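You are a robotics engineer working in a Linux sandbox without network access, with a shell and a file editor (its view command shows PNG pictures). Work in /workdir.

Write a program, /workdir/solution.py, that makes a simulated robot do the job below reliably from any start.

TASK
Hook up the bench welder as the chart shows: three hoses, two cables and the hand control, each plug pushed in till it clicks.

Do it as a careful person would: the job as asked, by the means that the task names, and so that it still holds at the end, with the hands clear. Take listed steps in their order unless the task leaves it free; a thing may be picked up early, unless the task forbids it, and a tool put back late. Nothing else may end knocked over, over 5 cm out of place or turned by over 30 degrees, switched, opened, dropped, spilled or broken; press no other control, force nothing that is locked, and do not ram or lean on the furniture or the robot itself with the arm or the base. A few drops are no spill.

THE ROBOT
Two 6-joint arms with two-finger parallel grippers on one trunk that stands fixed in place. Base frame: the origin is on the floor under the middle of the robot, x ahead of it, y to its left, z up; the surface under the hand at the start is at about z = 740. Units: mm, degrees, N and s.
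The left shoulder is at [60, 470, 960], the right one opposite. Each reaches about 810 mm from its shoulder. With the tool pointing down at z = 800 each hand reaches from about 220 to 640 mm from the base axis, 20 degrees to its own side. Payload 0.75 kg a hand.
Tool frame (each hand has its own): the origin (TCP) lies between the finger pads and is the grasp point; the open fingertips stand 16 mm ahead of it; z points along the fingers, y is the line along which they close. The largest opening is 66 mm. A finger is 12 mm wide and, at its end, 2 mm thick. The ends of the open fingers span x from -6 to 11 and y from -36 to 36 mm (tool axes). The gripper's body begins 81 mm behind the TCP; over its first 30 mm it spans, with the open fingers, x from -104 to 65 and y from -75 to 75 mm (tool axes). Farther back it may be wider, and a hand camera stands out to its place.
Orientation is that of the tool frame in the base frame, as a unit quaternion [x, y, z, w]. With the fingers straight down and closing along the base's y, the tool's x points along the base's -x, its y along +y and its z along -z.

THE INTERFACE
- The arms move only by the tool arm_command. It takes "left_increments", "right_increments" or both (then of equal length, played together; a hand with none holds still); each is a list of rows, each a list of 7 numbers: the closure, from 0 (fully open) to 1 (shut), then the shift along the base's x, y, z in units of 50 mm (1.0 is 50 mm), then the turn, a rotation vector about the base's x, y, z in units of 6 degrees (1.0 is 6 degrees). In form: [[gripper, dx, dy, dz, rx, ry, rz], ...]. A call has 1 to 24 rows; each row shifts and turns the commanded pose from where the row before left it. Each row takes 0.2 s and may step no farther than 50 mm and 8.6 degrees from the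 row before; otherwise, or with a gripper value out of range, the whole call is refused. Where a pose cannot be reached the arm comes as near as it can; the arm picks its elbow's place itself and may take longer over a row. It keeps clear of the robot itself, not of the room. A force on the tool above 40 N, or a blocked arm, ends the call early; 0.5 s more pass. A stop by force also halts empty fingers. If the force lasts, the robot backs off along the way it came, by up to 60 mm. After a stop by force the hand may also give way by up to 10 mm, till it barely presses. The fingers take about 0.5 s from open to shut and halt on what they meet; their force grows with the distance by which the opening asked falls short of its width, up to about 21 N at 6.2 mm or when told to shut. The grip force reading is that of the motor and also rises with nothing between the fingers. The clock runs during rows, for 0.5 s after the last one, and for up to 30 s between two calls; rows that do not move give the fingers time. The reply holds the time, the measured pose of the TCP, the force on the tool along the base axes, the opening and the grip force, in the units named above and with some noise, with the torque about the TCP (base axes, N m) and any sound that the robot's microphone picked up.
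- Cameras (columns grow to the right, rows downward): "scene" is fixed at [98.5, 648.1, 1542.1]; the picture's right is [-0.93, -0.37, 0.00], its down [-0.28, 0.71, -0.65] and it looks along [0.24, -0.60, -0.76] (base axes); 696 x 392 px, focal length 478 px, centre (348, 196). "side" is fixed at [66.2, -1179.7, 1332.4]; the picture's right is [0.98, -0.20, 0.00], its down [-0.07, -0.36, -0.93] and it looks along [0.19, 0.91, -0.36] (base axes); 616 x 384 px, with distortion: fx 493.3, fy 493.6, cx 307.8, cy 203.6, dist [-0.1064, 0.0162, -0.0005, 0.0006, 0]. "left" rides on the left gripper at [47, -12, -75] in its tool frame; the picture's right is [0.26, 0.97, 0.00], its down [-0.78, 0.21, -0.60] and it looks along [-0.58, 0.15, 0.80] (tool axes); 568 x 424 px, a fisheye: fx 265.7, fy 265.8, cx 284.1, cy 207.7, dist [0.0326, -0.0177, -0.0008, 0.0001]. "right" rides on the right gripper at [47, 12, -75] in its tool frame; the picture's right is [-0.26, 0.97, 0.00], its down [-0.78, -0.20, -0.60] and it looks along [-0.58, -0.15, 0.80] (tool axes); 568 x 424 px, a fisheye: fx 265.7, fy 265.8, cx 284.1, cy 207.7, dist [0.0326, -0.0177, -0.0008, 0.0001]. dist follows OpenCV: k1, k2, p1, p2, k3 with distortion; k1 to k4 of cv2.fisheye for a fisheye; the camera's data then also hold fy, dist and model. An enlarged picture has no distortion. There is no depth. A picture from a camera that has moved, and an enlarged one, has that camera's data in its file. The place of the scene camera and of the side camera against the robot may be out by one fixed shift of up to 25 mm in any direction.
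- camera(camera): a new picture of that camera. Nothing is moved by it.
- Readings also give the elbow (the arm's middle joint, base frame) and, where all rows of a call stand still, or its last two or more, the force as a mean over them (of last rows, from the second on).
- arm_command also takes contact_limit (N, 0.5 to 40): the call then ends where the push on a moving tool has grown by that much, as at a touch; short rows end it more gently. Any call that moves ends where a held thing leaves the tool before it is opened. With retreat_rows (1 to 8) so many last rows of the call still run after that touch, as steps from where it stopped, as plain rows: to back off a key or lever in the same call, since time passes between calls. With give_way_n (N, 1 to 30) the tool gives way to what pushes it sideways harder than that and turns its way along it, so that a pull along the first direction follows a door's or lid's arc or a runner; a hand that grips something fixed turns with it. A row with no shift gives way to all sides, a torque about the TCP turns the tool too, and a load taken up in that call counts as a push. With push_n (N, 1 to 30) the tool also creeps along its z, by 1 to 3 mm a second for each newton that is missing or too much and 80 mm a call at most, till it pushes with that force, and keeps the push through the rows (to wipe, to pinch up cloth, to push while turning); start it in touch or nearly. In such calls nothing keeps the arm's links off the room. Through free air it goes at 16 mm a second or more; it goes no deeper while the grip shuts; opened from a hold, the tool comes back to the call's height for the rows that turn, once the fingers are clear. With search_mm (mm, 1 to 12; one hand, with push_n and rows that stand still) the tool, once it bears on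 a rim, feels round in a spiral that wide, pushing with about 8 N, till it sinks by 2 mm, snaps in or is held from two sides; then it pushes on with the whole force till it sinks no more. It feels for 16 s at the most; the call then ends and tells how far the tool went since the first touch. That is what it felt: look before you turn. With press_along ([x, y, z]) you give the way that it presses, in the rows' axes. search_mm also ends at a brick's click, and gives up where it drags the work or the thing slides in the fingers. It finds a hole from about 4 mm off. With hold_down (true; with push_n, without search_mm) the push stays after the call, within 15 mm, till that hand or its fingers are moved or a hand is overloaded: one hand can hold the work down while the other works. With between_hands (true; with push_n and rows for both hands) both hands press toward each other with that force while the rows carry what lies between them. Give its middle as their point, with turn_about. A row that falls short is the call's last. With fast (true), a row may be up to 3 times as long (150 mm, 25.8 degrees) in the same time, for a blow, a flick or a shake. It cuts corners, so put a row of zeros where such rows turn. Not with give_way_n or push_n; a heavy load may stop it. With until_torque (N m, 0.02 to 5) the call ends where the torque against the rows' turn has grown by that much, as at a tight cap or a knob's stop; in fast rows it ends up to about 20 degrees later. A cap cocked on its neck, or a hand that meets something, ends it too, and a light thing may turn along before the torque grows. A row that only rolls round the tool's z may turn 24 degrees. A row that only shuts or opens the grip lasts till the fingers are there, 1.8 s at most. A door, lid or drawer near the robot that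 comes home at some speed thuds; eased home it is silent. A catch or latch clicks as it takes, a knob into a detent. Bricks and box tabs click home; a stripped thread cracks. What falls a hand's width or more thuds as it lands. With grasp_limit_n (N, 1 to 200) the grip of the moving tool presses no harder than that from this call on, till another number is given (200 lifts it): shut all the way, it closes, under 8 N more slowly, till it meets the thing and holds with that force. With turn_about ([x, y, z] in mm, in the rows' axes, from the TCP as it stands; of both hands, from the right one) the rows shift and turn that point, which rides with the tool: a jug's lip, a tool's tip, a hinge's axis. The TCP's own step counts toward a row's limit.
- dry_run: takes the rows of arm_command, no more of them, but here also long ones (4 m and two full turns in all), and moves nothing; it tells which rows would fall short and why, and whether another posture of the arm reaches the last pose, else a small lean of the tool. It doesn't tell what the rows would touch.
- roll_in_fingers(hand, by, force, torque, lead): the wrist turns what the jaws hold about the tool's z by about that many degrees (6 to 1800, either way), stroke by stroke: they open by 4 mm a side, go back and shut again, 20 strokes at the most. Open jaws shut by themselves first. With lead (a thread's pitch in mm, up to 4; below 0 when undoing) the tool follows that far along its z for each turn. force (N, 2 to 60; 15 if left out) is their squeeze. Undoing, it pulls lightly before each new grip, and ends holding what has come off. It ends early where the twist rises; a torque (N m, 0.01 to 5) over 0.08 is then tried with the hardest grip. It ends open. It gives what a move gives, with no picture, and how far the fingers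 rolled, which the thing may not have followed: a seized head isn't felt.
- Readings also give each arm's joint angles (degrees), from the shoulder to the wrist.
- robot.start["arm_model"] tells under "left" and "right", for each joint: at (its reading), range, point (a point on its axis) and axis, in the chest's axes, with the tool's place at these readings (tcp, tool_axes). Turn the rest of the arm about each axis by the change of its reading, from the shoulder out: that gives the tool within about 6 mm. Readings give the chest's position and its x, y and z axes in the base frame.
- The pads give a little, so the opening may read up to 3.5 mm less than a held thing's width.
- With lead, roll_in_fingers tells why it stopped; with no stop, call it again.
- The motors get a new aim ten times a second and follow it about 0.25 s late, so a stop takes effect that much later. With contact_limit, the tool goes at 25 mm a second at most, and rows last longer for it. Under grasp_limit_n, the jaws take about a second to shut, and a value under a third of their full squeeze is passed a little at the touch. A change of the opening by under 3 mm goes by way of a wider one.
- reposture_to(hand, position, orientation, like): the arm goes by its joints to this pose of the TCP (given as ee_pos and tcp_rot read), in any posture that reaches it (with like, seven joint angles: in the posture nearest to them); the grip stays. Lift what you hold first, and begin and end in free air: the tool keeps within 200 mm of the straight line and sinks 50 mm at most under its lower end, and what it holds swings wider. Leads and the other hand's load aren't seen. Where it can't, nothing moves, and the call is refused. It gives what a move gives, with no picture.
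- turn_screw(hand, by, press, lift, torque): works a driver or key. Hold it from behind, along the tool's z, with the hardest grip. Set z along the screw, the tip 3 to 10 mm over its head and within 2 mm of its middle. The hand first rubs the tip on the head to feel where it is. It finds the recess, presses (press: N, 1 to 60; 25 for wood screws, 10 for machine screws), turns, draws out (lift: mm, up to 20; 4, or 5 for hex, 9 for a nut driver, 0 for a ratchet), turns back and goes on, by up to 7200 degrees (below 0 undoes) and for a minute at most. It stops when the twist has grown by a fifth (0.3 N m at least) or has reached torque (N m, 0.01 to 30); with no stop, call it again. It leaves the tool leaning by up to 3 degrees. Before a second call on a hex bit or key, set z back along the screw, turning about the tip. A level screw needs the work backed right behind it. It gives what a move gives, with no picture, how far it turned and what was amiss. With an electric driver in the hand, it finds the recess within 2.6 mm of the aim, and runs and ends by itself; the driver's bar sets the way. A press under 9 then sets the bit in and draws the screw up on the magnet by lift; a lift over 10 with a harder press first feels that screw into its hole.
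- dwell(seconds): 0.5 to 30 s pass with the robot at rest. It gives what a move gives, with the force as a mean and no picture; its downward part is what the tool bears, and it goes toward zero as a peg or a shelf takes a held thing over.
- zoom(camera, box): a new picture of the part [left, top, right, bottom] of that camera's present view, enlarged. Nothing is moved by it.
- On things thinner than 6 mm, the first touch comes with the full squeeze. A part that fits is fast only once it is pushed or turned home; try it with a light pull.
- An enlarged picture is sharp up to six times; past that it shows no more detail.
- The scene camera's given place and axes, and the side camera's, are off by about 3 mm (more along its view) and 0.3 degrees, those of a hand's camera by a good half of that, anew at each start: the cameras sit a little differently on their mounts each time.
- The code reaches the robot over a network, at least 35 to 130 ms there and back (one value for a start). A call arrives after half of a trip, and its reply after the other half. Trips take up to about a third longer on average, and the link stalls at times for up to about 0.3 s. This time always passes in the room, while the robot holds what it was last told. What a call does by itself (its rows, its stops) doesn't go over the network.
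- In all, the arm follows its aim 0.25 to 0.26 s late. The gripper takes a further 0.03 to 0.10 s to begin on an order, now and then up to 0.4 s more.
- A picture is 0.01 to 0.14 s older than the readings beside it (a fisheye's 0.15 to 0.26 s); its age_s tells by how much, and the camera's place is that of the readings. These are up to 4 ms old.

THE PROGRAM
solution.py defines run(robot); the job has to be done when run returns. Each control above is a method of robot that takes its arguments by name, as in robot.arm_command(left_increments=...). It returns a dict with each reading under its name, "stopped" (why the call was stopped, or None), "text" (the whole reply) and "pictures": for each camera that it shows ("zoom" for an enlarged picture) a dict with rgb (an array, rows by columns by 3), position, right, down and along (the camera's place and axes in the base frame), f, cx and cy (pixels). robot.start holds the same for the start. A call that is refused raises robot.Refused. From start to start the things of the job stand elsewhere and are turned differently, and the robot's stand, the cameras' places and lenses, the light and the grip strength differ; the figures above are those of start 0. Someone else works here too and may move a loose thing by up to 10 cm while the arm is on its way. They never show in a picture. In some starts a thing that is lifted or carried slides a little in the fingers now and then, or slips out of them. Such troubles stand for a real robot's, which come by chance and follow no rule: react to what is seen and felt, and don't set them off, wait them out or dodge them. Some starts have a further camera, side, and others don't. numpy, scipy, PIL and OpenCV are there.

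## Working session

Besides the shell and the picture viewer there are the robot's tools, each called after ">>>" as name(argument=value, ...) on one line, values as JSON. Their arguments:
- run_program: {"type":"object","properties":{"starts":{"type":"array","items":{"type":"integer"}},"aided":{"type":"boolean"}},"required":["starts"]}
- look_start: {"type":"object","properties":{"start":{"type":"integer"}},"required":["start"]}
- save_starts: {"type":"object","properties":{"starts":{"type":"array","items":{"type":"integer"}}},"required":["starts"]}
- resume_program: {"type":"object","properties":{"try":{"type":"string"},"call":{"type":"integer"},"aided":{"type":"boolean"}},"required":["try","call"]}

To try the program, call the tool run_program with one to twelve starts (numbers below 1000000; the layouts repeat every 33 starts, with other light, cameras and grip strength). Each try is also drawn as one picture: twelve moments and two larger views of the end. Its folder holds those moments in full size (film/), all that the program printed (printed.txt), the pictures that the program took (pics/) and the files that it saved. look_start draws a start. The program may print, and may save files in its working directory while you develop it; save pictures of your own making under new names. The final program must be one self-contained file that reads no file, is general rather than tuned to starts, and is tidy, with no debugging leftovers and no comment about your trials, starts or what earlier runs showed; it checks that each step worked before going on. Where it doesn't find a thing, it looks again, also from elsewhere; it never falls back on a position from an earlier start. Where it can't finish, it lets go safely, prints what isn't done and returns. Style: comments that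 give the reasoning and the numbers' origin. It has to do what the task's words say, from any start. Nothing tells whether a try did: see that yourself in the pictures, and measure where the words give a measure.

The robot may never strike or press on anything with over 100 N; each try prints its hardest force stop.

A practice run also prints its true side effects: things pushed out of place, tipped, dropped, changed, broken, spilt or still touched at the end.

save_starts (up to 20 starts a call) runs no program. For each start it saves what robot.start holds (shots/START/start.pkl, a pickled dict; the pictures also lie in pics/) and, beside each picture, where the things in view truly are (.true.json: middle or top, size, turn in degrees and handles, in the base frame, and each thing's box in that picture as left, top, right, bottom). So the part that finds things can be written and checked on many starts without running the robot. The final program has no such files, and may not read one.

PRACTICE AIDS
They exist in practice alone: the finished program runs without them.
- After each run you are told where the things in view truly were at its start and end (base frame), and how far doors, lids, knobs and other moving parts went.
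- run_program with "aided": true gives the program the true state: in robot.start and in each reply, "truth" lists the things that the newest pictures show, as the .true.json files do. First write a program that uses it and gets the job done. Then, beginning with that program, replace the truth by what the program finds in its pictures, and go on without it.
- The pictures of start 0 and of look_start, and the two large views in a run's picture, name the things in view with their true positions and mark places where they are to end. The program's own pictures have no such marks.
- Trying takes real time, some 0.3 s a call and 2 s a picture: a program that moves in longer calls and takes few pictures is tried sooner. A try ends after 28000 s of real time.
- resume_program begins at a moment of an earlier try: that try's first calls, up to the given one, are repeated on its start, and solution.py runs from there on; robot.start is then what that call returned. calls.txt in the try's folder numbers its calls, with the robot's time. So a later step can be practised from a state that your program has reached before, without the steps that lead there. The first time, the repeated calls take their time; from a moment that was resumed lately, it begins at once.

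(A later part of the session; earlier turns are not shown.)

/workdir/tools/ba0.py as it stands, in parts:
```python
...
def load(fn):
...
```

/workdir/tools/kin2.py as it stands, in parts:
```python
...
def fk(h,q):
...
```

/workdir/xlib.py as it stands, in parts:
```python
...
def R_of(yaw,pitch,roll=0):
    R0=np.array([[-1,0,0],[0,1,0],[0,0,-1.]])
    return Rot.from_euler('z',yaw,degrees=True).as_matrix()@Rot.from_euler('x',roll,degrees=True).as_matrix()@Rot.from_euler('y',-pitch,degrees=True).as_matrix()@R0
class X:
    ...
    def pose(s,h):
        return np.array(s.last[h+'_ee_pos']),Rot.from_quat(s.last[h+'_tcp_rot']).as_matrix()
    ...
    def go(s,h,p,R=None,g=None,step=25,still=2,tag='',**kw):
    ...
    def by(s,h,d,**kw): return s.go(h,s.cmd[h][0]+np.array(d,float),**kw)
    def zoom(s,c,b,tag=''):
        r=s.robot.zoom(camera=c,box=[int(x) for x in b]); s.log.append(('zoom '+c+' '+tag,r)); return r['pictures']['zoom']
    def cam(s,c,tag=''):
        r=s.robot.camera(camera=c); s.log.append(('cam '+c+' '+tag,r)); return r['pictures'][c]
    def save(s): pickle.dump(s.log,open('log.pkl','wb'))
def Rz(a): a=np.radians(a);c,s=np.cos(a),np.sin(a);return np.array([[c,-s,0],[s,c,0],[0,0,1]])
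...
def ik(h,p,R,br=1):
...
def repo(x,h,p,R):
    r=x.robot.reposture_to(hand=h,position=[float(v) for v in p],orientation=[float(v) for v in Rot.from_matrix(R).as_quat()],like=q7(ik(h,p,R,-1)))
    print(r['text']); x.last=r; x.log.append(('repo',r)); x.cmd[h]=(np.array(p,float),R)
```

```bash
cd /workdir/tools; python3 - <<'E'
import pickle,glob,numpy as np
from kin2 import *
np.set_printoptions(precision=2,suppress=True,linewidth=220,floatmode='fixed',sign=' ')
for d in sorted(glob.glob('../runs/007*')):
    o=pickle.load(open(d+'/out.pkl','rb'))
    for h in ('right','left'):
        oo=[x for x in o if x[0]==h]
        L=np.array([x[1]-x[2] for x in oo]); T=[]
        for x in oo:
            p,R,A,P=fk(h,x[2]); T.append(np.cross(A,p-P)@x[3]/1000+A@x[4])
        T=np.array(T)
        print(d,h,'lag max',L.max(0),'min',L.min(0)); 
        print('   kp Nm/deg',np.array([np.polyfit(L[:,i],T[:,i],1)[0] for i in range(6)]),'t0',np.array([np.polyfit(L[:,i],T[:,i],1)[1] for i in range(6)]))
        if h=='right' and d.endswith('0'):
            for l,t in zip(L,T): print(l,t)
E
```

```text
../runs/007_start0 right lag max [ 0.18 -0.16  0.34  0.37  0.44  0.47] min [-0.40 -1.75 -0.94 -0.81 -0.37 -0.85]
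   kp Nm/deg [-3.37 -0.96 -4.14  0.28 -3.71 -0.14] t0 [-0.21 -0.42 -1.39  0.09  0.10 -0.03]
[-0.14 -0.62  0.16 -0.45 -0.36  0.16] [ 0.43 -0.59 -1.10 -0.35  0.53 -0.08]
[-0.10 -0.85  0.34 -0.81 -0.23  0.47] [ 0.44 -0.78 -1.37 -0.19  0.63  0.07]
[-0.38 -1.18 -0.07 -0.19 -0.09 -0.49] [ 0.78  0.05 -1.71 -0.17  1.18  0.11]
[-0.06 -0.88 -0.34  0.07  0.18  0.16] [ 0.01  0.34 -0.20 -0.19 -0.01 -0.10]
[ 0.01 -0.55 -0.70  0.03  0.24 -0.15] [-0.57  0.44  1.67  0.25 -0.78 -0.07]
[ 0.01 -0.29 -0.79  0.13  0.38 -0.19] [-0.94 -0.15  2.16  0.28 -1.40 -0.09]
[-0.10 -0.33 -0.77  0.09  0.12 -0.16] [-0.75 -0.12  2.26  0.35 -1.37 -0.07]
[ 0.04 -0.16 -0.85  0.29  0.25 -0.17] [-1.15 -0.10  2.30  0.28 -1.51 -0.09]
[ 0.07 -0.25 -0.94  0.13  0.13 -0.02] [-0.98 -0.19  2.26  0.26 -1.49 -0.09]
[ 0.03 -0.29 -0.89  0.37  0.36 -0.34] [-0.82 -0.08  2.32  0.28 -1.43 -0.11]
[ 0.11 -0.20 -0.90 -0.06  0.30 -0.05] [-0.90 -0.10  2.43  0.35 -1.41 -0.05]
[-0.18 -0.52 -0.58 -0.05 -0.03 -0.54] [-0.35 -0.46  0.65  0.27 -0.39  0.15]
[-0.20 -0.82 -0.31  0.35 -0.32 -0.85] [ 0.39 -0.84 -1.36 -0.16  0.53  0.09]
[-0.01 -1.10 -0.10 -0.21 -0.37 -0.17] [ 0.39  0.59 -0.69 -0.19  0.77 -0.08]
[-0.07 -1.36  0.13 -0.80 -0.01  0.08] [ 0.65  0.69 -1.31 -0.06  1.19  0.10]
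[-0.12 -1.63 -0.04 -0.06 -0.22 -0.17] [ 1.12  0.92 -2.37 -0.26  1.79  0.12]
[-0.20 -1.67  0.00 -0.18 -0.30 -0.49] [ 1.31  1.32 -2.15 -0.17  1.91  0.13]
[-0.40 -1.57 -0.12  0.03 -0.14 -0.41] [ 1.14  1.32 -2.06 -0.22  1.77  0.09]
[-0.32 -1.75  0.06 -0.08 -0.21 -0.57] [ 1.12  1.21 -2.14 -0.23  1.83  0.10]
[ 0.03 -1.35 -0.36 -0.19  0.01  0.13] [-0.10  1.53  0.80  0.28  0.20  0.03]
[-0.01 -1.08 -0.58  0.29  0.44 -0.33] [-0.37  1.09  0.81  0.11 -0.27 -0.05]
[ 0.18 -0.77 -0.82 -0.08  0.17  0.06] [-0.33  1.34  2.00  0.38 -0.68 -0.07]
[ 0.17 -0.78 -0.66 -0.23  0.18  0.11] [-0.44  1.10  1.73  0.29 -0.61 -0.07]
[ 0.16 -0.77 -0.54 -0.33  0.14  0.21] [-0.38  0.91  1.41  0.22 -0.53 -0.07]
[ 0.13 -0.74 -0.54 -0.15  0.10  0.02] [-0.37  0.68  1.07  0.14 -0.45 -0.07]
../runs/007_start0 left lag max [ 0.36  0.12  0.18  0.95  0.37  1.41] min [-0.54 -1.00 -0.71 -1.48 -0.60 -1.08]
   kp Nm/deg [-1.25 -1.08 -4.64  0.05 -0.40 -0.04] t0 [-0.05 -0.26 -1.18  0.04  0.06  0.02]
../runs/007_start5 right lag max [ 0.26 -0.19  0.35  0.23  0.24  0.46] min [-0.27 -1.83 -0.83 -0.76 -0.37 -0.79]
   kp Nm/deg [-3.87 -1.08 -4.19  0.42 -3.85 -0.12] t0 [ 0.13 -0.65 -0.94  0.08  0.07 -0.01]
../runs/007_start5 left lag max [ 0.35 -0.01  0.15  1.29  0.15  1.10] min [-0.23 -1.20 -0.73 -1.07 -0.73 -1.13]
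   kp Nm/deg [-0.97 -0.86 -4.69 -0.11 -0.25 -0.04] t0 [ 0.18 -0.09 -1.21 -0.03  0.03 -0.01]
```

```bash
cd /workdir && ls && ls runs tools && cat xlib.py && cat tools/kin2.py && cat tools/rings0.py
```

```text
pics
runs
shots
solution.py
start0
tools
v
xlib.py
runs:
003_start0
004_start0
005_start0
006_start0
006_start14
006_start5
007_start0
007_start5

tools:
ba0.py
ba1.py
kin.py
kin2.py
mont.py
rings0.py
tile.py
import numpy as np, pickle, time
from scipy.spatial.transform import Rotation as Rot
np.set_printoptions(precision=2,suppress=True,linewidth=200)
def R_of(yaw,pitch,roll=0):
    R0=np.array([[-1,0,0],[0,1,0],[0,0,-1.]])
    return Rot.from_euler('z',yaw,degrees=True).as_matrix()@Rot.from_euler('x',roll,degrees=True).as_matrix()@Rot.from_euler('y',-pitch,degrees=True).as_matrix()@R0
class X:
    def __init__(s,robot):
        s.robot=robot; st=robot.start; s.last=st
        s.cmd={h:(np.array(st[h+'_ee_pos']),Rot.from_quat(st[h+'_tcp_rot']).as_matrix()) for h in('left','right')} if 'left_ee_pos' in st else {}
        s.log=[('start',st)]; s.g={'left':0,'right':0}
    def pose(s,h):
        return np.array(s.last[h+'_ee_pos']),Rot.from_quat(s.last[h+'_tcp_rot']).as_matrix()
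    def rows(s,h,rows,tag='',**kw):
        r=s.robot.arm_command(**{h+'_increments':[list(map(float,x)) for x in rows]},**kw)
        s.last=r; s.log.append((tag,r))
        p,R=s.pose(h)
        print(tag,h,'t',r['t'],'p',p,'err',p-s.cmd[h][0],'rerr',Rot.from_matrix(R@s.cmd[h][1].T).as_rotvec(degrees=True),'F',np.array(r.get(h+'_mean force',r[h+'_contact_force'])),'q',np.array(r[h+'_joint angles']),'op',r[h+'_opening'],r[h+'_finger_force'],r['stopped'],{k:v for k,v in r.items() if not k.startswith(('left','right','chest')) and k not in('t','text','pictures','truth','stopped')})
        return r
    def go(s,h,p,R=None,g=None,step=25,still=2,tag='',**kw):
        p0,R0=s.cmd[h]; p=np.array(p,float)
        if R is None: R=R0
        if g is not None: s.g[h]=g
        g=s.g[h]
        rv=Rot.from_matrix(R@R0.T).as_rotvec(degrees=True)
        n=int(max(1,np.ceil(np.linalg.norm(p-p0)/step),np.ceil(np.linalg.norm(rv)/6)))
        rows=[[g,*((p-p0)/n/50),*(rv/n/6)]]*n+[[g,0,0,0,0,0,0]]*still
        s.cmd[h]=(p,R)
        while len(rows)>24:
            s.rows(h,rows[:24],tag,**kw); rows=rows[24:]
        return s.rows(h,rows,tag,**kw)
    def by(s,h,d,**kw): return s.go(h,s.cmd[h][0]+np.array(d,float),**kw)
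    def zoom(s,c,b,tag=''):
        r=s.robot.zoom(camera=c,box=[int(x) for x in b]); s.log.append(('zoom '+c+' '+tag,r)); return r['pictures']['zoom']
    def cam(s,c,tag=''):
        r=s.robot.camera(camera=c); s.log.append(('cam '+c+' '+tag,r)); return r['pictures'][c]
    def save(s): pickle.dump(s.log,open('log.pkl','wb'))
def Rz(a): a=np.radians(a);c,s=np.cos(a),np.sin(a);return np.array([[c,-s,0],[s,c,0],[0,0,1]])
def Ry(a): a=np.radians(a);c,s=np.cos(a),np.sin(a);return np.array([[c,0,s],[0,1,0],[-s,0,c]])
def ik(h,p,R,br=1):
    s=-1 if h=='left' else 1
    w=np.array(p)-199.7*R[:,2]-[60,-s*470,960]
    a=np.degrees(np.arctan2(w[1],w[0])); r=np.hypot(w[0],w[1]); d=np.hypot(r,w[2])
    L1=np.hypot(59.5,300);L2=300;b=np.degrees(np.arctan2(59.5,300))
    if d>L1+L2: return np.full(6,np.nan)
    q3=np.degrees(np.arccos((d*d-L1*L1-L2*L2)/(2*L1*L2)))+b
    q2=np.degrees(np.arctan2(r,w[2]))-np.degrees(np.arccos((d*d+L1*L1-L2*L2)/(2*L1*d)))-b
    M=(Rz(a)@Ry(q2+q3)).T@R
    q5=br*np.degrees(np.arccos(M[2,2])); q4=np.degrees(np.arctan2(br*M[1,2],br*M[0,2])); q6=np.degrees(np.arctan2(br*M[2,1],-br*M[2,0]))
    return np.array([s*a,q2,q3,s*q4,q5,s*q6])
def fk(h,q):
    s=-1 if h=='left' else 1
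    R=Rz(s*q[0]);p=np.array([60,-s*470,960.]);A=[np.array([0,0,s*1.])];P=[p.copy()]
    A.append(R[:,1]);P.append(p.copy());R=R@Ry(q[1]);p=p+R@[59.5,0,300]
    A.append(R[:,1]);P.append(p.copy());R=R@Ry(q[2]);p=p+R@[0,0,300]
    A.append(s*R[:,2]);P.append(p.copy());R=R@Rz(s*q[3])
    A.append(R[:,1]);P.append(p.copy());R=R@Ry(q[4])
    A.append(s*R[:,2]);P.append(p.copy());R=R@Rz(s*q[5])
    return p+199.7*R[:,2],R,np.array(A),np.array(P)
def q7(q): return [float(q[0]),float(q[1]),0.,float(q[2]),float(q[3]),float(q[4]),float(q[5])]
def repo(x,h,p,R):
    r=x.robot.reposture_to(hand=h,position=[float(v) for v in p],orientation=[float(v) for v in Rot.from_matrix(R).as_quat()],like=q7(ik(h,p,R,-1)))
    print(r['text']); x.last=r; x.log.append(('repo',r)); x.cmd[h]=(np.array(p,float),R)
import numpy as np, pickle
from scipy.spatial.transform import Rotation as Rot
from kin import R_of
def Rz(a): a=np.radians(a);c,s=np.cos(a),np.sin(a);return np.array([[c,-s,0],[s,c,0],[0,0,1]])
def Ry(a): a=np.radians(a);c,s=np.cos(a),np.sin(a);return np.array([[c,0,s],[0,1,0],[-s,0,c]])
def ik(h,p,R,br=1):
    s=-1 if h=='left' else 1
    w=np.array(p)-199.7*R[:,2]-[60,-s*470,960]
    a=np.degrees(np.arctan2(w[1],w[0])); r=np.hypot(w[0],w[1]); d=np.hypot(r,w[2])
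    L1=np.hypot(59.5,300);L2=300;b=np.degrees(np.arctan2(59.5,300))
    if d>L1+L2: return np.full(6,np.nan)
    q3=np.degrees(np.arccos((d*d-L1*L1-L2*L2)/(2*L1*L2)))+b
    q2=np.degrees(np.arctan2(r,w[2]))-np.degrees(np.arccos((d*d+L1*L1-L2*L2)/(2*L1*d)))-b
    M=(Rz(a)@Ry(q2+q3)).T@R
    q5=br*np.degrees(np.arccos(M[2,2])); q4=np.degrees(np.arctan2(br*M[1,2],br*M[0,2])); q6=np.degrees(np.arctan2(br*M[2,1],-br*M[2,0]))
    return np.array([s*a,q2,q3,s*q4,q5,s*q6])
def fk(h,q):
    s=-1 if h=='left' else 1
    R=Rz(s*q[0]);p=np.array([60,-s*470,960.]);A=[np.array([0,0,s*1.])];P=[p.copy()]
    A.append(R[:,1]);P.append(p.copy());R=R@Ry(q[1]);p=p+R@[59.5,0,300]
    A.append(R[:,1]);P.append(p.copy());R=R@Ry(q[2]);p=p+R@[0,0,300]
    A.append(s*R[:,2]);P.append(p.copy());R=R@Rz(s*q[3])
    A.append(R[:,1]);P.append(p.copy());R=R@Ry(q[4])
    A.append(s*R[:,2]);P.append(p.copy());R=R@Rz(s*q[5])
    return p+199.7*R[:,2],R,np.array(A),np.array(P)
if __name__=='__main__':
    np.set_printoptions(precision=0,suppress=True,linewidth=220)
    print(ik('right',[352,-152.8,782.2],R_of(10.7,45)), ik('left',[298.2,330.4,955.4],R_of(0,45)))
    for x,z in((330,760),(420,760),(500,760),(470,800),(560,800)):
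      for y in (550,470,400,300,200,100,0,-50):
        print(x,y,z,*[ik('left',[x,y,z],R_of(yaw,40),-1) for yaw in(-35,0,35)])
import numpy as np, cv2, pickle, sys
from scipy import ndimage as ndi
def samp(img,xy):
    xy=xy.astype(np.float32)
    return np.stack([ndi.map_coordinates(img[...,c],[xy[...,1],xy[...,0]],order=1,mode='constant',cval=np.nan) for c in range(img.shape[2])],-1)
def ell_res(e,P):
    (cx,cy),(a,b),t=e; t=np.radians(t); d=P-[cx,cy]
    u=d@[np.cos(t),np.sin(t)]/(a/2); v=d@[-np.sin(t),np.cos(t)]/(b/2)
    return (np.hypot(u,v)-1)*np.sqrt(a*b)/2
def find_rings(rgb):
    img=cv2.GaussianBlur(rgb.astype(np.float32),(0,0),0.7)
    V=img.max(2)
    bg=cv2.morphologyEx(V,cv2.MORPH_CLOSE,np.ones((71,71),np.uint8))
    m=(V<0.42*bg).astype(np.uint8)
    out=[]
    for c in cv2.findContours(m,cv2.RETR_LIST,cv2.CHAIN_APPROX_NONE)[0]:
        if len(c)<10 or len(c)>260: continue
        e=cv2.fitEllipse(c); (cx,cy),(a,b),t=e
        if min(a,b)<3 or max(a,b)>2.2*min(a,b) or abs(ell_res(e,c[:,0])).max()>0.9+0.04*a: continue
        if not(0<=cx<m.shape[1] and 0<=cy<m.shape[0]) or not m[int(cy),int(cx)]: continue
        t=np.radians(t); A=np.array([[np.cos(t),-np.sin(t)],[np.sin(t),np.cos(t)]])@np.diag([a/2+.5,b/2+.5])
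        th=np.arange(72)*np.pi/36; D=np.c_[np.cos(th),np.sin(th)]@A.T
        r0=np.sqrt(a*b)/2+.5
        k=np.arange(1.7,7.5,0.3/r0)
        S=samp(img,np.array([cx,cy])+D[:,None]*k[None,:,None])
        col=np.nanmedian(S[:,(k<2.1)].reshape(-1,3),0)
        if not np.isfinite(col).all() or col.max()<2*V[int(cy),int(cx)]: continue
        dev=np.nan_to_num(np.abs(S-col).max(2),nan=999)>0.2*col.max()
        g=np.gradient(np.nan_to_num(S.min(2)),axis=1)
        P=[]
        for i in range(72):
            j=np.argmax(dev[i])
            if j<2: continue
            w=int((0.09*k[j]*r0+2.5)/0.3)
            if j+w+2>=len(k) or not np.isfinite(S[i,j+w+1,0]): continue
            jj=j+np.argmax(g[i,j:j+w])
            if S[i,j+w].min()<0.9*col.max(): continue
            sl=slice(max(jj-4,0),jj+5); ww=np.clip(g[i,sl]-0.5*g[i,jj],0,None)
            if ww.sum()<=0: continue
            P.append([cx,cy]+D[i]*(ww@k[sl])/ww.sum())
        P=np.array(P,np.float32)
        if len(P)<36: continue
        ok=np.ones(len(P),bool)
        for tol in (6,3,1.5,0.8,0.6):
            if ok.sum()<30: break
            E=cv2.fitEllipse(P[ok]); ok=np.abs(ell_res(E,P))<tol
        if ok.sum()<36 or np.hypot(E[0][0]-cx,E[0][1]-cy)>0.12*min(E[1]): continue
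        out.append(dict(E=E,P=P[ok],hole=e,col=col,ratio=np.sqrt((a+1)*(b+1)/E[1][0]/E[1][1]),rms=ell_res(E,P[ok]).std()))
    return out
def colname(c):
    r,g,b=c
    if min(c)>0.65*max(c): return 'grey'
    return ['red','green','blue'][int(np.argmax(c))]
if __name__=='__main__':
    from tile import tile
    L=pickle.load(open(sys.argv[1],'rb')); ims=[]
    for t,r in L:
        if 'zoom' in r['pictures']:
            p=r['pictures']['zoom']; R=find_rings(p['rgb']); im=p['rgb'][...,::-1].copy()
            for x in R:
                cv2.ellipse(im,x['E'],(0,255,255),2)
            print([(colname(x['col']),len(x['P']),round(x['ratio'],3),round(x['rms'],2)) for x in R])
            ims.append(im)
    tile(ims,7,'/workdir/v/a.png',None,0.5)
```

```bash
cd /workdir && cat tools/ba1.py; ls shots/0 shots/0/pics; cat shots/0/pics/*scene*.true.json | head -c 3000
```

```text
import numpy as np, pickle, sys, warnings
from rings0 import colname
from kin2 import *
from scipy.optimize import least_squares
from scipy.sparse import lil_matrix
np.set_printoptions(precision=2,suppress=True,linewidth=220)
COL=['red','blue','blue','red','grey','green','green','grey','grey','grey','grey']
UN=[0,0,1,1,1,1,2,2,2,2,3]
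Y={0:[402,345,208,148,90,30,-86,-142,-198,-256,-390],5:[368,310,188,128,70,15,-93,-146,-203,-266,-388],14:[354,295,160,95,35,-35,-162,-222,-277,-333,-465]}
def lm(f,x,n=15):
    for it in range(n):
        r=f(x); Jm=np.array([(f(x+np.eye(len(x))[i]*1e-4)-r)/1e-4 for i in range(len(x))]).T
        d=np.linalg.lstsq(Jm,-r,rcond=None)[0]; x=x+d
        if abs(d).max()<1e-3: break
    return x,f(x),Jm
def run(s):
    V=pickle.load(open(f'/tmp/V{s}.pkl','rb'))
    for v in V:
        v['q']=ik(v['h'],v['p'],v['R'],-1)
        v['rings']=[x for x in v['rings'] if len(x['P'])>50 and x['ratio']>.17]
        for x in v['rings']:
            x['id']=min((i for i in range(11) if COL[i]==colname(x['col'])),key=lambda i:abs(Y[s][i]-x['pos'][1]))
            x['ray']=x['ray'][::3]
        v['mp']=v['R'].T@(v['pc']-v['p']); v['mR']=v['R'].T@v['Rc']
    V=[v for v in V if v['rings']]
    MP={h:np.mean([v['mp'] for v in V if v['h']==h],0) for h in('left','right')}
    MR={h:Rot.from_matrix([v['mR'] for v in V if v['h']==h]).mean().as_matrix() for h in('left','right')}
    for v in V:
        R=v['Rc']@MR[v['h']].T; v['q']=ik(v['h'],v['pc']-R@MP[v['h']],R,-1)
    U0=np.array([np.r_[np.mean([x['pos'] for v in V for x in v['rings'] if UN[x['id']]==u],0),0] for u in range(4)])
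    K=np.array([.5,-.5,1.5,.5,-.5,-1.5,1.5,.5,-.5,-1.5,0])
    def unpack(x):
        return x[:16].reshape(4,4),x[16:19],x[19:23],x[23:35].reshape(2,6),x[35:47].reshape(2,6),x[47:53],x[53:].reshape(-1,6)
    def grav(h,q):
        p,R,A,P=fk(h,q); ms=[((P[1]+P[2])/2,0.8,2),((P[2]+P[4])/2,0.8,4),(P[4]+80*R[:,2],0.8,6)]
        return np.array([sum(A[j]@np.cross(c-P[j],[0,0,-9.81*m])/1000 for c,m,n in ms if j<n) for j in range(6)])
    for v in V: v['g']=grav(v['h'],v['q'])
    cache={};stage=[0]
    def f(x):
        U,sp,rad,off,mnt,sag,dq=unpack(x); out=[]
        for k,(v,d) in enumerate(zip(V,dq)):
            a=v['h']=='right'
            key=(k,x[:53].tobytes(),d.tobytes())
            if key not in cache:
              o=[]
              p,R,_,_=fk(v['h'],v['q']+off[int(a)]+d+sag*v['g'])
              pc=p+R@(MP[v['h']]+mnt[int(a),:3]); Rc=R@Rot.from_rotvec(mnt[int(a),3:],degrees=True).as_matrix()@MR[v['h']]
              for g in v['rings']:
                i=g['id'];u=UN[i]; Ru=Rz(U[u,3]); c=U[u,:3]+Ru[:,1]*K[i]*(sp[u] if u<3 else 0)
                D=g['ray']@Rc.T; t=((c-pc)@Ru[:,0])/(D@Ru[:,0]); Xp=pc+D*t[:,None]
                t0=np.linalg.norm(g['pos']-v['pc'])
                if stage[0]==0: o.append((pc+Rc@v['Rc'].T@(g['pos']-v['pc'])-c)/1.); o.append([rad[u]-16])
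                else: o.append((np.linalg.norm(Xp-c,axis=1)-rad[u])/t0*v['pic']['f']/0.15)
              if len(cache)>20000: cache.clear()
              cache[key]=np.concatenate(o)
            out.append(cache[key])
        return np.concatenate(out+[off.ravel()/3,(mnt/[2,2,2,.3,.3,.3]).ravel(),sag/2,dq.ravel()/0.3])
    x=np.r_[U0.ravel(),55,55,55,16,16,16,16,np.zeros(30+6*len(V))]
    x,r,Jm=lm(f,x,4); stage[0]=1; cache.clear(); x,r,Jm=lm(f,x,8); sd=np.sqrt(np.diag(np.linalg.inv(Jm.T@Jm)))
    print(s,'rms',r.std())
    for n,a,b in zip('U sp rad off mnt sag'.split(),unpack(x),unpack(sd)): print(n,a.ravel(),'\n   +-',b.ravel())
    print('dq sd',unpack(x)[-1].std(0))
    for v,d,e in list(zip(V,unpack(x)[-1],unpack(sd)[-1]))[::int(sys.argv[1])]: 
        U,sp,rad,off,mnt,sag,dq=unpack(x)
        p,R,_,_=fk(v['h'],v['q']+off[int(v['h']=='right')]+d+sag*v['g']); p0,R0,_,_=fk(v['h'],v['q'])
        print(v['h'],len(v['rings']),d,'dp',p-p0,'dR',Rot.from_matrix(R@R0.T).as_rotvec(degrees=True))
for s in map(int,sys.argv[2:]): run(s)
shots/0:
pics
start.pkl

shots/0/pics:
000_left.json
000_left.png
000_left.true.json
000_right.json
000_right.png
000_right.true.json
000_scene.json
000_scene.png
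000_scene.true.json
000_side.json
000_side.png
000_side.true.json
{"time_s": 0.0, "things": [{"name": "blue hose", "centre": [330.0, 251.0, 744.0], "corners": [[395.0, 198.0, 748.0], [368.0, 325.0, 748.0], [307.0, 295.0, 743.0], [333.0, 198.0, 743.0]], "top_z": 748.0, "box": [278, 254, 337, 321]}, {"name": "blue plug", "centre": [395.0, 331.0, 748.0], "size": [16.0, 16.0, 57.0], "yaw": -78.0, "tilt": 90, "foot_top_z": [740.0, 756.0], "box": [248, 307, 280, 319]}, {"name": "blue plug", "centre": [422.0, 204.0, 748.0], "size": [16.0, 16.0, 57.0], "yaw": -78.0, "tilt": 90, "foot_top_z": [740.0, 756.0], "box": [268, 248, 297, 258]}, {"name": "red hose", "centre": [271.0, 234.0, 744.0], "corners": [[389.0, 133.0, 748.0], [329.0, 378.0, 748.0], [236.0, 329.0, 743.0], [265.0, 145.0, 743.0]], "top_z": 748.0, "box": [285, 230, 379, 356]}, {"name": "red plug", "centre": [356.0, 385.0, 748.0], "size": [16.0, 16.0, 57.0], "yaw": -76.0, "tilt": 90, "foot_top_z": [740.0, 756.0], "box": [252, 342, 286, 354]}, {"name": "red plug", "centre": [416.0, 140.0, 748.0], "size": [16.0, 16.0, 57.0], "yaw": -76.0, "tilt": 90, "foot_top_z": [740.0, 756.0], "box": [285, 225, 313, 234]}, {"name": "green hose", "centre": [314.0, -14.0, 744.0], "corners": [[364.0, -71.0, 747.0], [366.0, 42.0, 747.0], [304.0, 32.0, 743.0], [292.0, -50.0, 743.0]], "top_z": 747.0, "box": [340, 166, 384, 210]}, {"name": "green plug", "centre": [392.0, 41.0, 747.0], "size": [15.0, 15.0, 55.0], "yaw": -91.0, "tilt": 90, "foot_top_z": [740.0, 755.0], "box": [317, 194, 341, 204]}, {"name": "green plug", "centre": [391.0, -72.0, 747.0], "size": [15.0, 15.0, 55.0], "yaw": -91.0, "tilt": 90, "foot_top_z": [740.0, 755.0], "box": [338, 159, 360, 169]}, {"name": "black cable", "centre": [239.0, -51.0, 744.0], "corners": [[341.0, -151.0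, 751.0], [303.0, 77.0, 751.0], [212.0, 40.0, 744.0], [235.0, -143.0, 744.0]], "top_z": 751.0, "box": [362, 145, 392, 229]}, {"name": "black plug", "centre": [336.0, 83.0, 751.0], "size": [22.0, 22.0, 69.0], "yaw": -80.0, "tilt": 90, "foot_top_z": [740.0, 762.0], "box": [329, 213, 362, 226]}, {"name": "black plug", "centre": [374.0, -145.0, 751.0], "size": [22.0, 22.0, 69.0], "yaw": -80.0, "tilt": 90, "foot_top_z": [740.0, 762.0], "box": [352, 138, 381, 150]}, {"name": "yellow cable", "centre": [299.0, -366.0, 745.0], "corners": [[364.0, -420.0, 751.0], [328.0, -287.0, 751.0], [277.0, -312.0, 744.0], [307.0, -424.0, 744.0]], "top_z": 751.0, "box": [415, 81, 434, 109]}, {"name": "yellow plug", "centre": [360.0, -278.0, 751.0], "size": [22.0, 22.0, 69.0], "yaw": -75.0, "tilt": 90, "foot_top_z": [740.0, 762.0]}, {"name": "yellow plug", "centre": [396.0, -411.0, 751.0], "size": [22.0, 22.0, 69.0], "yaw": -75.0, "tilt": 90, "foot_top_z": [740.0, 762.0]}, {"name": "grey lead", "centre": [252.0, -236.0, 745.0], "corners": [[343.0, -200.0, 749.0], [343.0, -200.0, 749.0], [206.0, -268.0, 744.0], [212.0, -315.0, 752.0]], "top_z": 753.0, "box": [445, 116, 451, 135]}]}
```

View /workdir/start0/pics/000_scene.png

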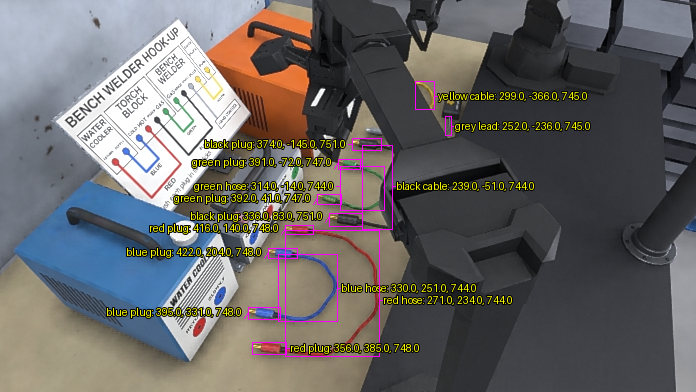

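```bash
cd /workdir/tools && ls /tmp/V*.pkl; cat ba0.py | head -40; time python3 ba1.py 3 0
```

```text
/tmp/V0.pkl
/tmp/V14.pkl
/tmp/V5.pkl
import numpy as np, pickle, sys, cv2, warnings
warnings.simplefilter('ignore')
from rings0 import *
from kin2 import *
from scipy.optimize import least_squares
np.set_printoptions(precision=2,suppress=True,linewidth=220)
def load(fn):
    L=pickle.load(open(fn,'rb')); V=[]; last=None
    for t,r in L:
        if 'left_ee_pos' in r: last=r
        if 'zoom' in r['pictures'] and t.split()[1] in('left','right'):
            h=t.split()[1]; p=r['pictures']['zoom']
            Rc=Rot.from_matrix(np.c_[p['right'],p['down'],p['along']]).as_matrix()
            v=dict(h=h,pc=p['position'],Rc=Rc,pic=p,p=np.array(last[h+'_ee_pos']),R=Rot.from_quat(last[h+'_tcp_rot']).as_matrix(),qr=np.array(last[h+'_joint angles'])[[0,1,3,4,5,6]],F=np.array(last.get(h+'_mean force',last[h+'_contact_force'])),M=np.array(last[h+'_moment']))
            v['rings']=find_rings(p['rgb'])
            for x in v['rings']:
                x['ray']=np.c_[(x['P']-[p['cx']-.5,p['cy']-.5])/p['f'],np.ones(len(x['P']))]
                u=x['ray']/np.linalg.norm(x['ray'],axis=1)[:,None]
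                c=np.r_[(np.array(x['E'][0])-[p['cx'],p['cy']])/p['f'],1];c/=np.linalg.norm(c)
                x['pos']=v['pc']+Rc@c*16/np.sin(np.arccos(u@c).max())
            V.append(v)
    return V
if __name__=='__main__':
  for s in (0,5,14):
    V=load(f'../runs/006_start{s}/log.pkl'); pickle.dump(V,open(f'/tmp/V{s}.pkl','wb'))
    print(s)
    for v in V:
        if s==0: print(v['h'], v['R'].T@(v['pc']-v['p']), (v['R'].T@v['Rc']).ravel())
    for v in V: print(v['h'],[(colname(x['col']),round(float(x['ratio']),2),*[int(a) for a in x['pos']]) for x in v['rings']])
0 rms 0.7818941798399762
U [ 465.71  375.2   798.07   -2.33  468.72  121.42  798.43   -0.56  447.47 -168.96  798.22   -8.17  444.98 -389.36  808.97   -0.55] 
   +- [1.96 2.5  1.49 0.28 2.07 2.36 1.49 0.28 2.8  2.18 1.63 0.24 7.61 2.73 2.48 0.51]
sp [61.79 59.75 58.09] 
   +- [0.19 0.17 0.33]
rad [16.96 17.06 16.97 15.81] 
   +- [0.05 0.05 0.1  0.47]
off [ 1.22 -0.36 -0.81 -1.18 -0.36  5.14 -0.59 -2.09  0.53  2.06  1.21 -5.4 ] 
   +- [0.3  0.4  0.65 0.33 0.22 0.39 0.31 0.54 0.65 0.45 0.3  0.56]
mnt [-0.53 -1.14  0.87 -0.24  0.2  -0.03  1.44  1.77  0.98 -0.06 -0.09 -0.08] 
   +- [1.48 1.43 1.47 0.18 0.21 0.3  1.5  1.47 1.56 0.24 0.25 0.3 ]
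sag [-0.    0.04  0.19 -0.63 -0.19  0.  ] 
   +- [2.   0.05 0.22 0.97 0.59 2.  ]
dq sd [0.12 0.2  0.17 0.12 0.18 0.17]
left 2 [-0.02  0.17 -0.18 -0.04 -0.19 -0.01] dp [ 0.2  -4.88  2.01] dR [-2.5   0.38  1.81]
left 2 [ 0.01  0.05  0.05 -0.05  0.01 -0.05] dp [ 0.36 -6.08  3.5 ] dR [-2.2  -0.91  2.21]
left 2 [ 0.08 -0.08  0.1   0.04  0.   -0.01] dp [-1.87 -8.08  5.01] dR [-3.21 -1.94  1.71]
left 2 [-0.03 -0.21  0.11  0.15  0.12 -0.16] dp [-3.6  -5.63  5.29] dR [-2.35 -2.45  2.38]
left 3 [-0.    0.06 -0.14 -0.09 -0.09  0.22] dp [-5.4  -6.11  5.3 ] dR [-3.14 -2.72  2.29]
right 1 [-0.25  0.23 -0.61 -0.22 -0.26 -0.07] dp [-0.76 -3.31  3.22] dR [-1.9   0.36  1.74]
right 1 [-0.08  0.09  0.01  0.14  0.08  0.09] dp [-3.27 -2.33  4.56] dR [-0.46  0.7   2.59]
right 2 [ 0.25  0.28 -0.05  0.01 -0.15  0.05] dp [-2.91 -4.97  3.04] dR [-2.38  0.86  2.16]
right 2 [-0.21 -0.07  0.17 -0.15  0.41 -0.15] dp [-0.32 -2.99  5.9 ] dR [-0.97  1.68  3.52]
right 1 [-0.05  0.15 -0.07 -0.09 -0.11  0.33] dp [ 1.05 -1.37  6.18] dR [-1.54  2.15  3.18]
real	0m7.172s
user	0m7.857s
sys	0m0.431s
```

```bash
cd /workdir && cat runs/006_start0/solution.py | tail -40; cat runs/005_start0/solution.py | tail -40; ls runs/005_start0/pics; cat runs/005_start0/calls.txt
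```

```text
    def cam(s,c,tag=''):
        r=s.robot.camera(camera=c); s.log.append(('cam '+c+' '+tag,r)); return r['pictures'][c]
    def save(s): pickle.dump(s.log,open('log.pkl','wb'))
def Rz(a): a=np.radians(a);c,s=np.cos(a),np.sin(a);return np.array([[c,-s,0],[s,c,0],[0,0,1]])
def Ry(a): a=np.radians(a);c,s=np.cos(a),np.sin(a);return np.array([[c,0,s],[0,1,0],[-s,0,c]])
def ik(h,p,R,br=1):
    s=-1 if h=='left' else 1
    w=np.array(p)-199.7*R[:,2]-[60,-s*470,960]
    a=np.degrees(np.arctan2(w[1],w[0])); r=np.hypot(w[0],w[1]); d=np.hypot(r,w[2])
    L1=np.hypot(59.5,300);L2=300;b=np.degrees(np.arctan2(59.5,300))
    if d>L1+L2: return np.full(6,np.nan)
    q3=np.degrees(np.arccos((d*d-L1*L1-L2*L2)/(2*L1*L2)))+b
    q2=np.degrees(np.arctan2(r,w[2]))-np.degrees(np.arccos((d*d+L1*L1-L2*L2)/(2*L1*d)))-b
    M=(Rz(a)@Ry(q2+q3)).T@R
    q5=br*np.degrees(np.arccos(M[2,2])); q4=np.degrees(np.arctan2(br*M[1,2],br*M[0,2])); q6=np.degrees(np.arctan2(br*M[2,1],-br*M[2,0]))
    return np.array([s*a,q2,q3,s*q4,q5,s*q6])
def fk(h,q):
    s=-1 if h=='left' else 1
    R=Rz(s*q[0]);p=np.array([60,-s*470,960.]);A=[np.array([0,0,s*1.])];P=[p.copy()]
    A.append(R[:,1]);P.append(p.copy());R=R@Ry(q[1]);p=p+R@[59.5,0,300]
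    A.append(R[:,1]);P.append(p.copy());R=R@Ry(q[2]);p=p+R@[0,0,300]
    A.append(s*R[:,2]);P.append(p.copy());R=R@Rz(s*q[3])
    A.append(R[:,1]);P.append(p.copy());R=R@Ry(q[4])
    A.append(s*R[:,2]);P.append(p.copy());R=R@Rz(s*q[5])
    return p+199.7*R[:,2],R,np.array(A),np.array(P)
def q7(q): return [float(q[0]),float(q[1]),0.,float(q[2]),float(q[3]),float(q[4]),float(q[5])]
def repo(x,h,p,R):
    r=x.robot.reposture_to(hand=h,position=[float(v) for v in p],orientation=[float(v) for v in Rot.from_matrix(R).as_quat()],like=q7(ik(h,p,R,-1)))
    print(r['text']); x.last=r; x.log.append(('repo',r)); x.cmd[h]=(np.array(p,float),R)
def run(robot):
    x=X(robot); rng=np.random.default_rng(1)
    repo(x,'left',[300,380,960],R_of(0,40))
    repo(x,'right',[300,-380,960],R_of(0,40))
    for h,s in (('left',1),('right',-1)):
        ys=np.linspace(470,30,14) if s==1 else np.linspace(-420,30,14)
        for k,y in enumerate(ys):
            p=[rng.uniform(300,370),y,rng.uniform(810,870)]; R=R_of(rng.uniform(-20,15)*s,rng.uniform(33,48),rng.uniform(-10,10))
            x.go(h,p,R); x.zoom(h,[164,30,404,230])
        x.go(h,[300,s*380,960],R_of(0,40))
    x.save()
        p,R=s.pose(h)
        print(tag,h,'t',r['t'],'p',p,'err',p-s.cmd[h][0],'rerr',Rot.from_matrix(R@s.cmd[h][1].T).as_rotvec(degrees=True),'F',np.array(r.get(h+'_mean force',r[h+'_contact_force'])),'q',np.array(r[h+'_joint angles']),'op',r[h+'_opening'],r[h+'_finger_force'],r['stopped'],{k:v for k,v in r.items() if not k.startswith(('left','right','chest')) and k not in('t','text','pictures','truth','stopped')})
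        return r
    def go(s,h,p,R=None,g=None,step=25,still=2,tag='',**kw):
        p0,R0=s.cmd[h]; p=np.array(p,float)
        if R is None: R=R0
        if g is not None: s.g[h]=g
        g=s.g[h]
        rv=Rot.from_matrix(R@R0.T).as_rotvec(degrees=True)
        n=int(max(1,np.ceil(np.linalg.norm(p-p0)/step),np.ceil(np.linalg.norm(rv)/6)))
        rows=[[g,*((p-p0)/n/50),*(rv/n/6)]]*n+[[g,0,0,0,0,0,0]]*still
        s.cmd[h]=(p,R)
        while len(rows)>24:
            s.rows(h,rows[:24],tag,**kw); rows=rows[24:]
        return s.rows(h,rows,tag,**kw)
    def by(s,h,d,**kw): return s.go(h,s.cmd[h][0]+np.array(d,float),**kw)
    def zoom(s,c,b,tag=''):
        r=s.robot.zoom(camera=c,box=[int(x) for x in b]); s.log.append(('zoom '+c+' '+tag,r)); return r['pictures']['zoom']
    def cam(s,c,tag=''):
        r=s.robot.camera(camera=c); s.log.append(('cam '+c+' '+tag,r)); return r['pictures'][c]
    def save(s): pickle.dump(s.log,open('log.pkl','wb'))
def run(robot):
    x=X(robot); h='right'
    x.go('left',[300,330,950],R_of(0,45))
    x.cam('left')
    x.go(h,[300,-160,950],R_of(10,0))
    x.cam(h); x.zoom(h,[84,0,484,300])
    x.go(h,[330,-153,850],R_of(10,20))
    x.cam(h); x.zoom(h,[184,0,384,200])
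    x.go(h,[330,-153,810],R_of(10,45))
    x.cam(h); x.zoom(h,[184,0,384,200])
    x.go(h,[355,-148,780],R_of(10,45))
    x.cam(h); x.zoom(h,[184,0,384,200])
    x.zoom('side',[330,220,410,290])
    x.go(h,[355,-148,780],R_of(10,45),g=0.4)
    x.cam(h)
    x.go(h,[355,-148,780],R_of(10,45),g=1)
    x.cam(h); x.zoom(h,[220,90,340,210])
    x.zoom('side',[310,200,390,280])
    x.save()
000_left.json
000_left.png
000_right.json
000_right.png
000_scene.json
000_scene.png
000_side.json
000_side.png
002_left.json
002_left.png
004_right.json
004_right.png
005_zoom.json
005_zoom.png
008_right.json
008_right.png
009_zoom.json
009_zoom.png
011_right.json
011_right.png
012_zoom.json
012_zoom.png
015_right.json
015_right.png
016_zoom.json
016_zoom.png
017_zoom.json
017_zoom.png
019_right.json
019_right.png
021_right.json
021_right.png
022_zoom.json
022_zoom.png
023_zoom.json
023_zoom.png
1 2.6 s arm_command
2 2.7 s camera
3 4.9 s arm_command
4 5.0 s camera
5 5.1 s zoom
6 7.1 s arm_command
7 7.2 s camera
8 7.3 s zoom
9 9.3 s arm_command
10 9.3 s camera
11 9.4 s zoom
12 10.8 s arm_command
13 10.9 s camera
14 11.0 s zoom
15 11.1 s zoom
16 12.5 s arm_command
17 12.6 s camera
18 14.0 s arm_command
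19 14.1 s camera
20 14.2 s zoom
21 14.2 s zoom
```

```bash
cd /workdir && cat >> xlib.py <<'E'
OFF={'left':np.array([1.22,-.36,-.81,-1.18,-.36,5.14]),'right':np.array([-.59,-2.09,.53,2.06,1.21,-5.4])}
def rd(h,p,R):
    a,b,_,_=fk(h,ik(h,p,R,-1)-OFF[h]); return a,b
def tru(x,h):
    p,R=x.pose(h); a,b,_,_=fk(h,ik(h,p,R,-1)+OFF[h]); return a,b
def servo(x,h,p,R,n=3,**kw):
    p,R=rd(h,p,R)
    x.go(h,p,R,**kw)
    for i in range(n):
        a,b=x.pose(h); e=p-a
        if np.linalg.norm(e)<0.8: break
        x.go(h,x.cmd[h][0]+e,R@b.T@x.cmd[h][1],tag='fix')
def things(r,name):
    return [t for t in r['truth'] if t['name']==name] if isinstance(r['truth'],list) else [t for t in r['truth']['things'] if t['name']==name]
E
cat xlib.py - > solution.py <<'E'
def run(robot):
    x=X(robot); h='left'
    repo(x,'left',[300,340,900],R_of(0,40))
    yaw=12; d=Rz(yaw)[:,0]
    c=np.array([395,331,748.]); R=R_of(yaw,40)
    g=c-3*d+[0,0,0]; tcp=g-10*R[:,2]+[0,0,2]
    x.g[h]=0.4
    servo(x,h,tcp+[-15,0,45],R)
    x.cam(h); x.zoom(h,[184,0,384,200]); print(things(x.log[-1][1],'blue plug'))
    servo(x,h,tcp,R)
    x.cam(h); x.zoom(h,[184,30,384,230]); x.cam('scene'); x.cam('side')
    r=x.by(h,[0,0,0],g=1,still=4); print(r['text'])
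    x.zoom(h,[204,60,364,220]); print(things(x.log[-1][1],'blue plug'))
    x.by(h,[-25,0,50])
    x.zoom(h,[204,60,364,220]); print(things(x.log[-1][1],'blue plug'),tru(x,h))
    x.cam('scene');x.cam('side')
    x.save()
E
```

```text
(no output)
```

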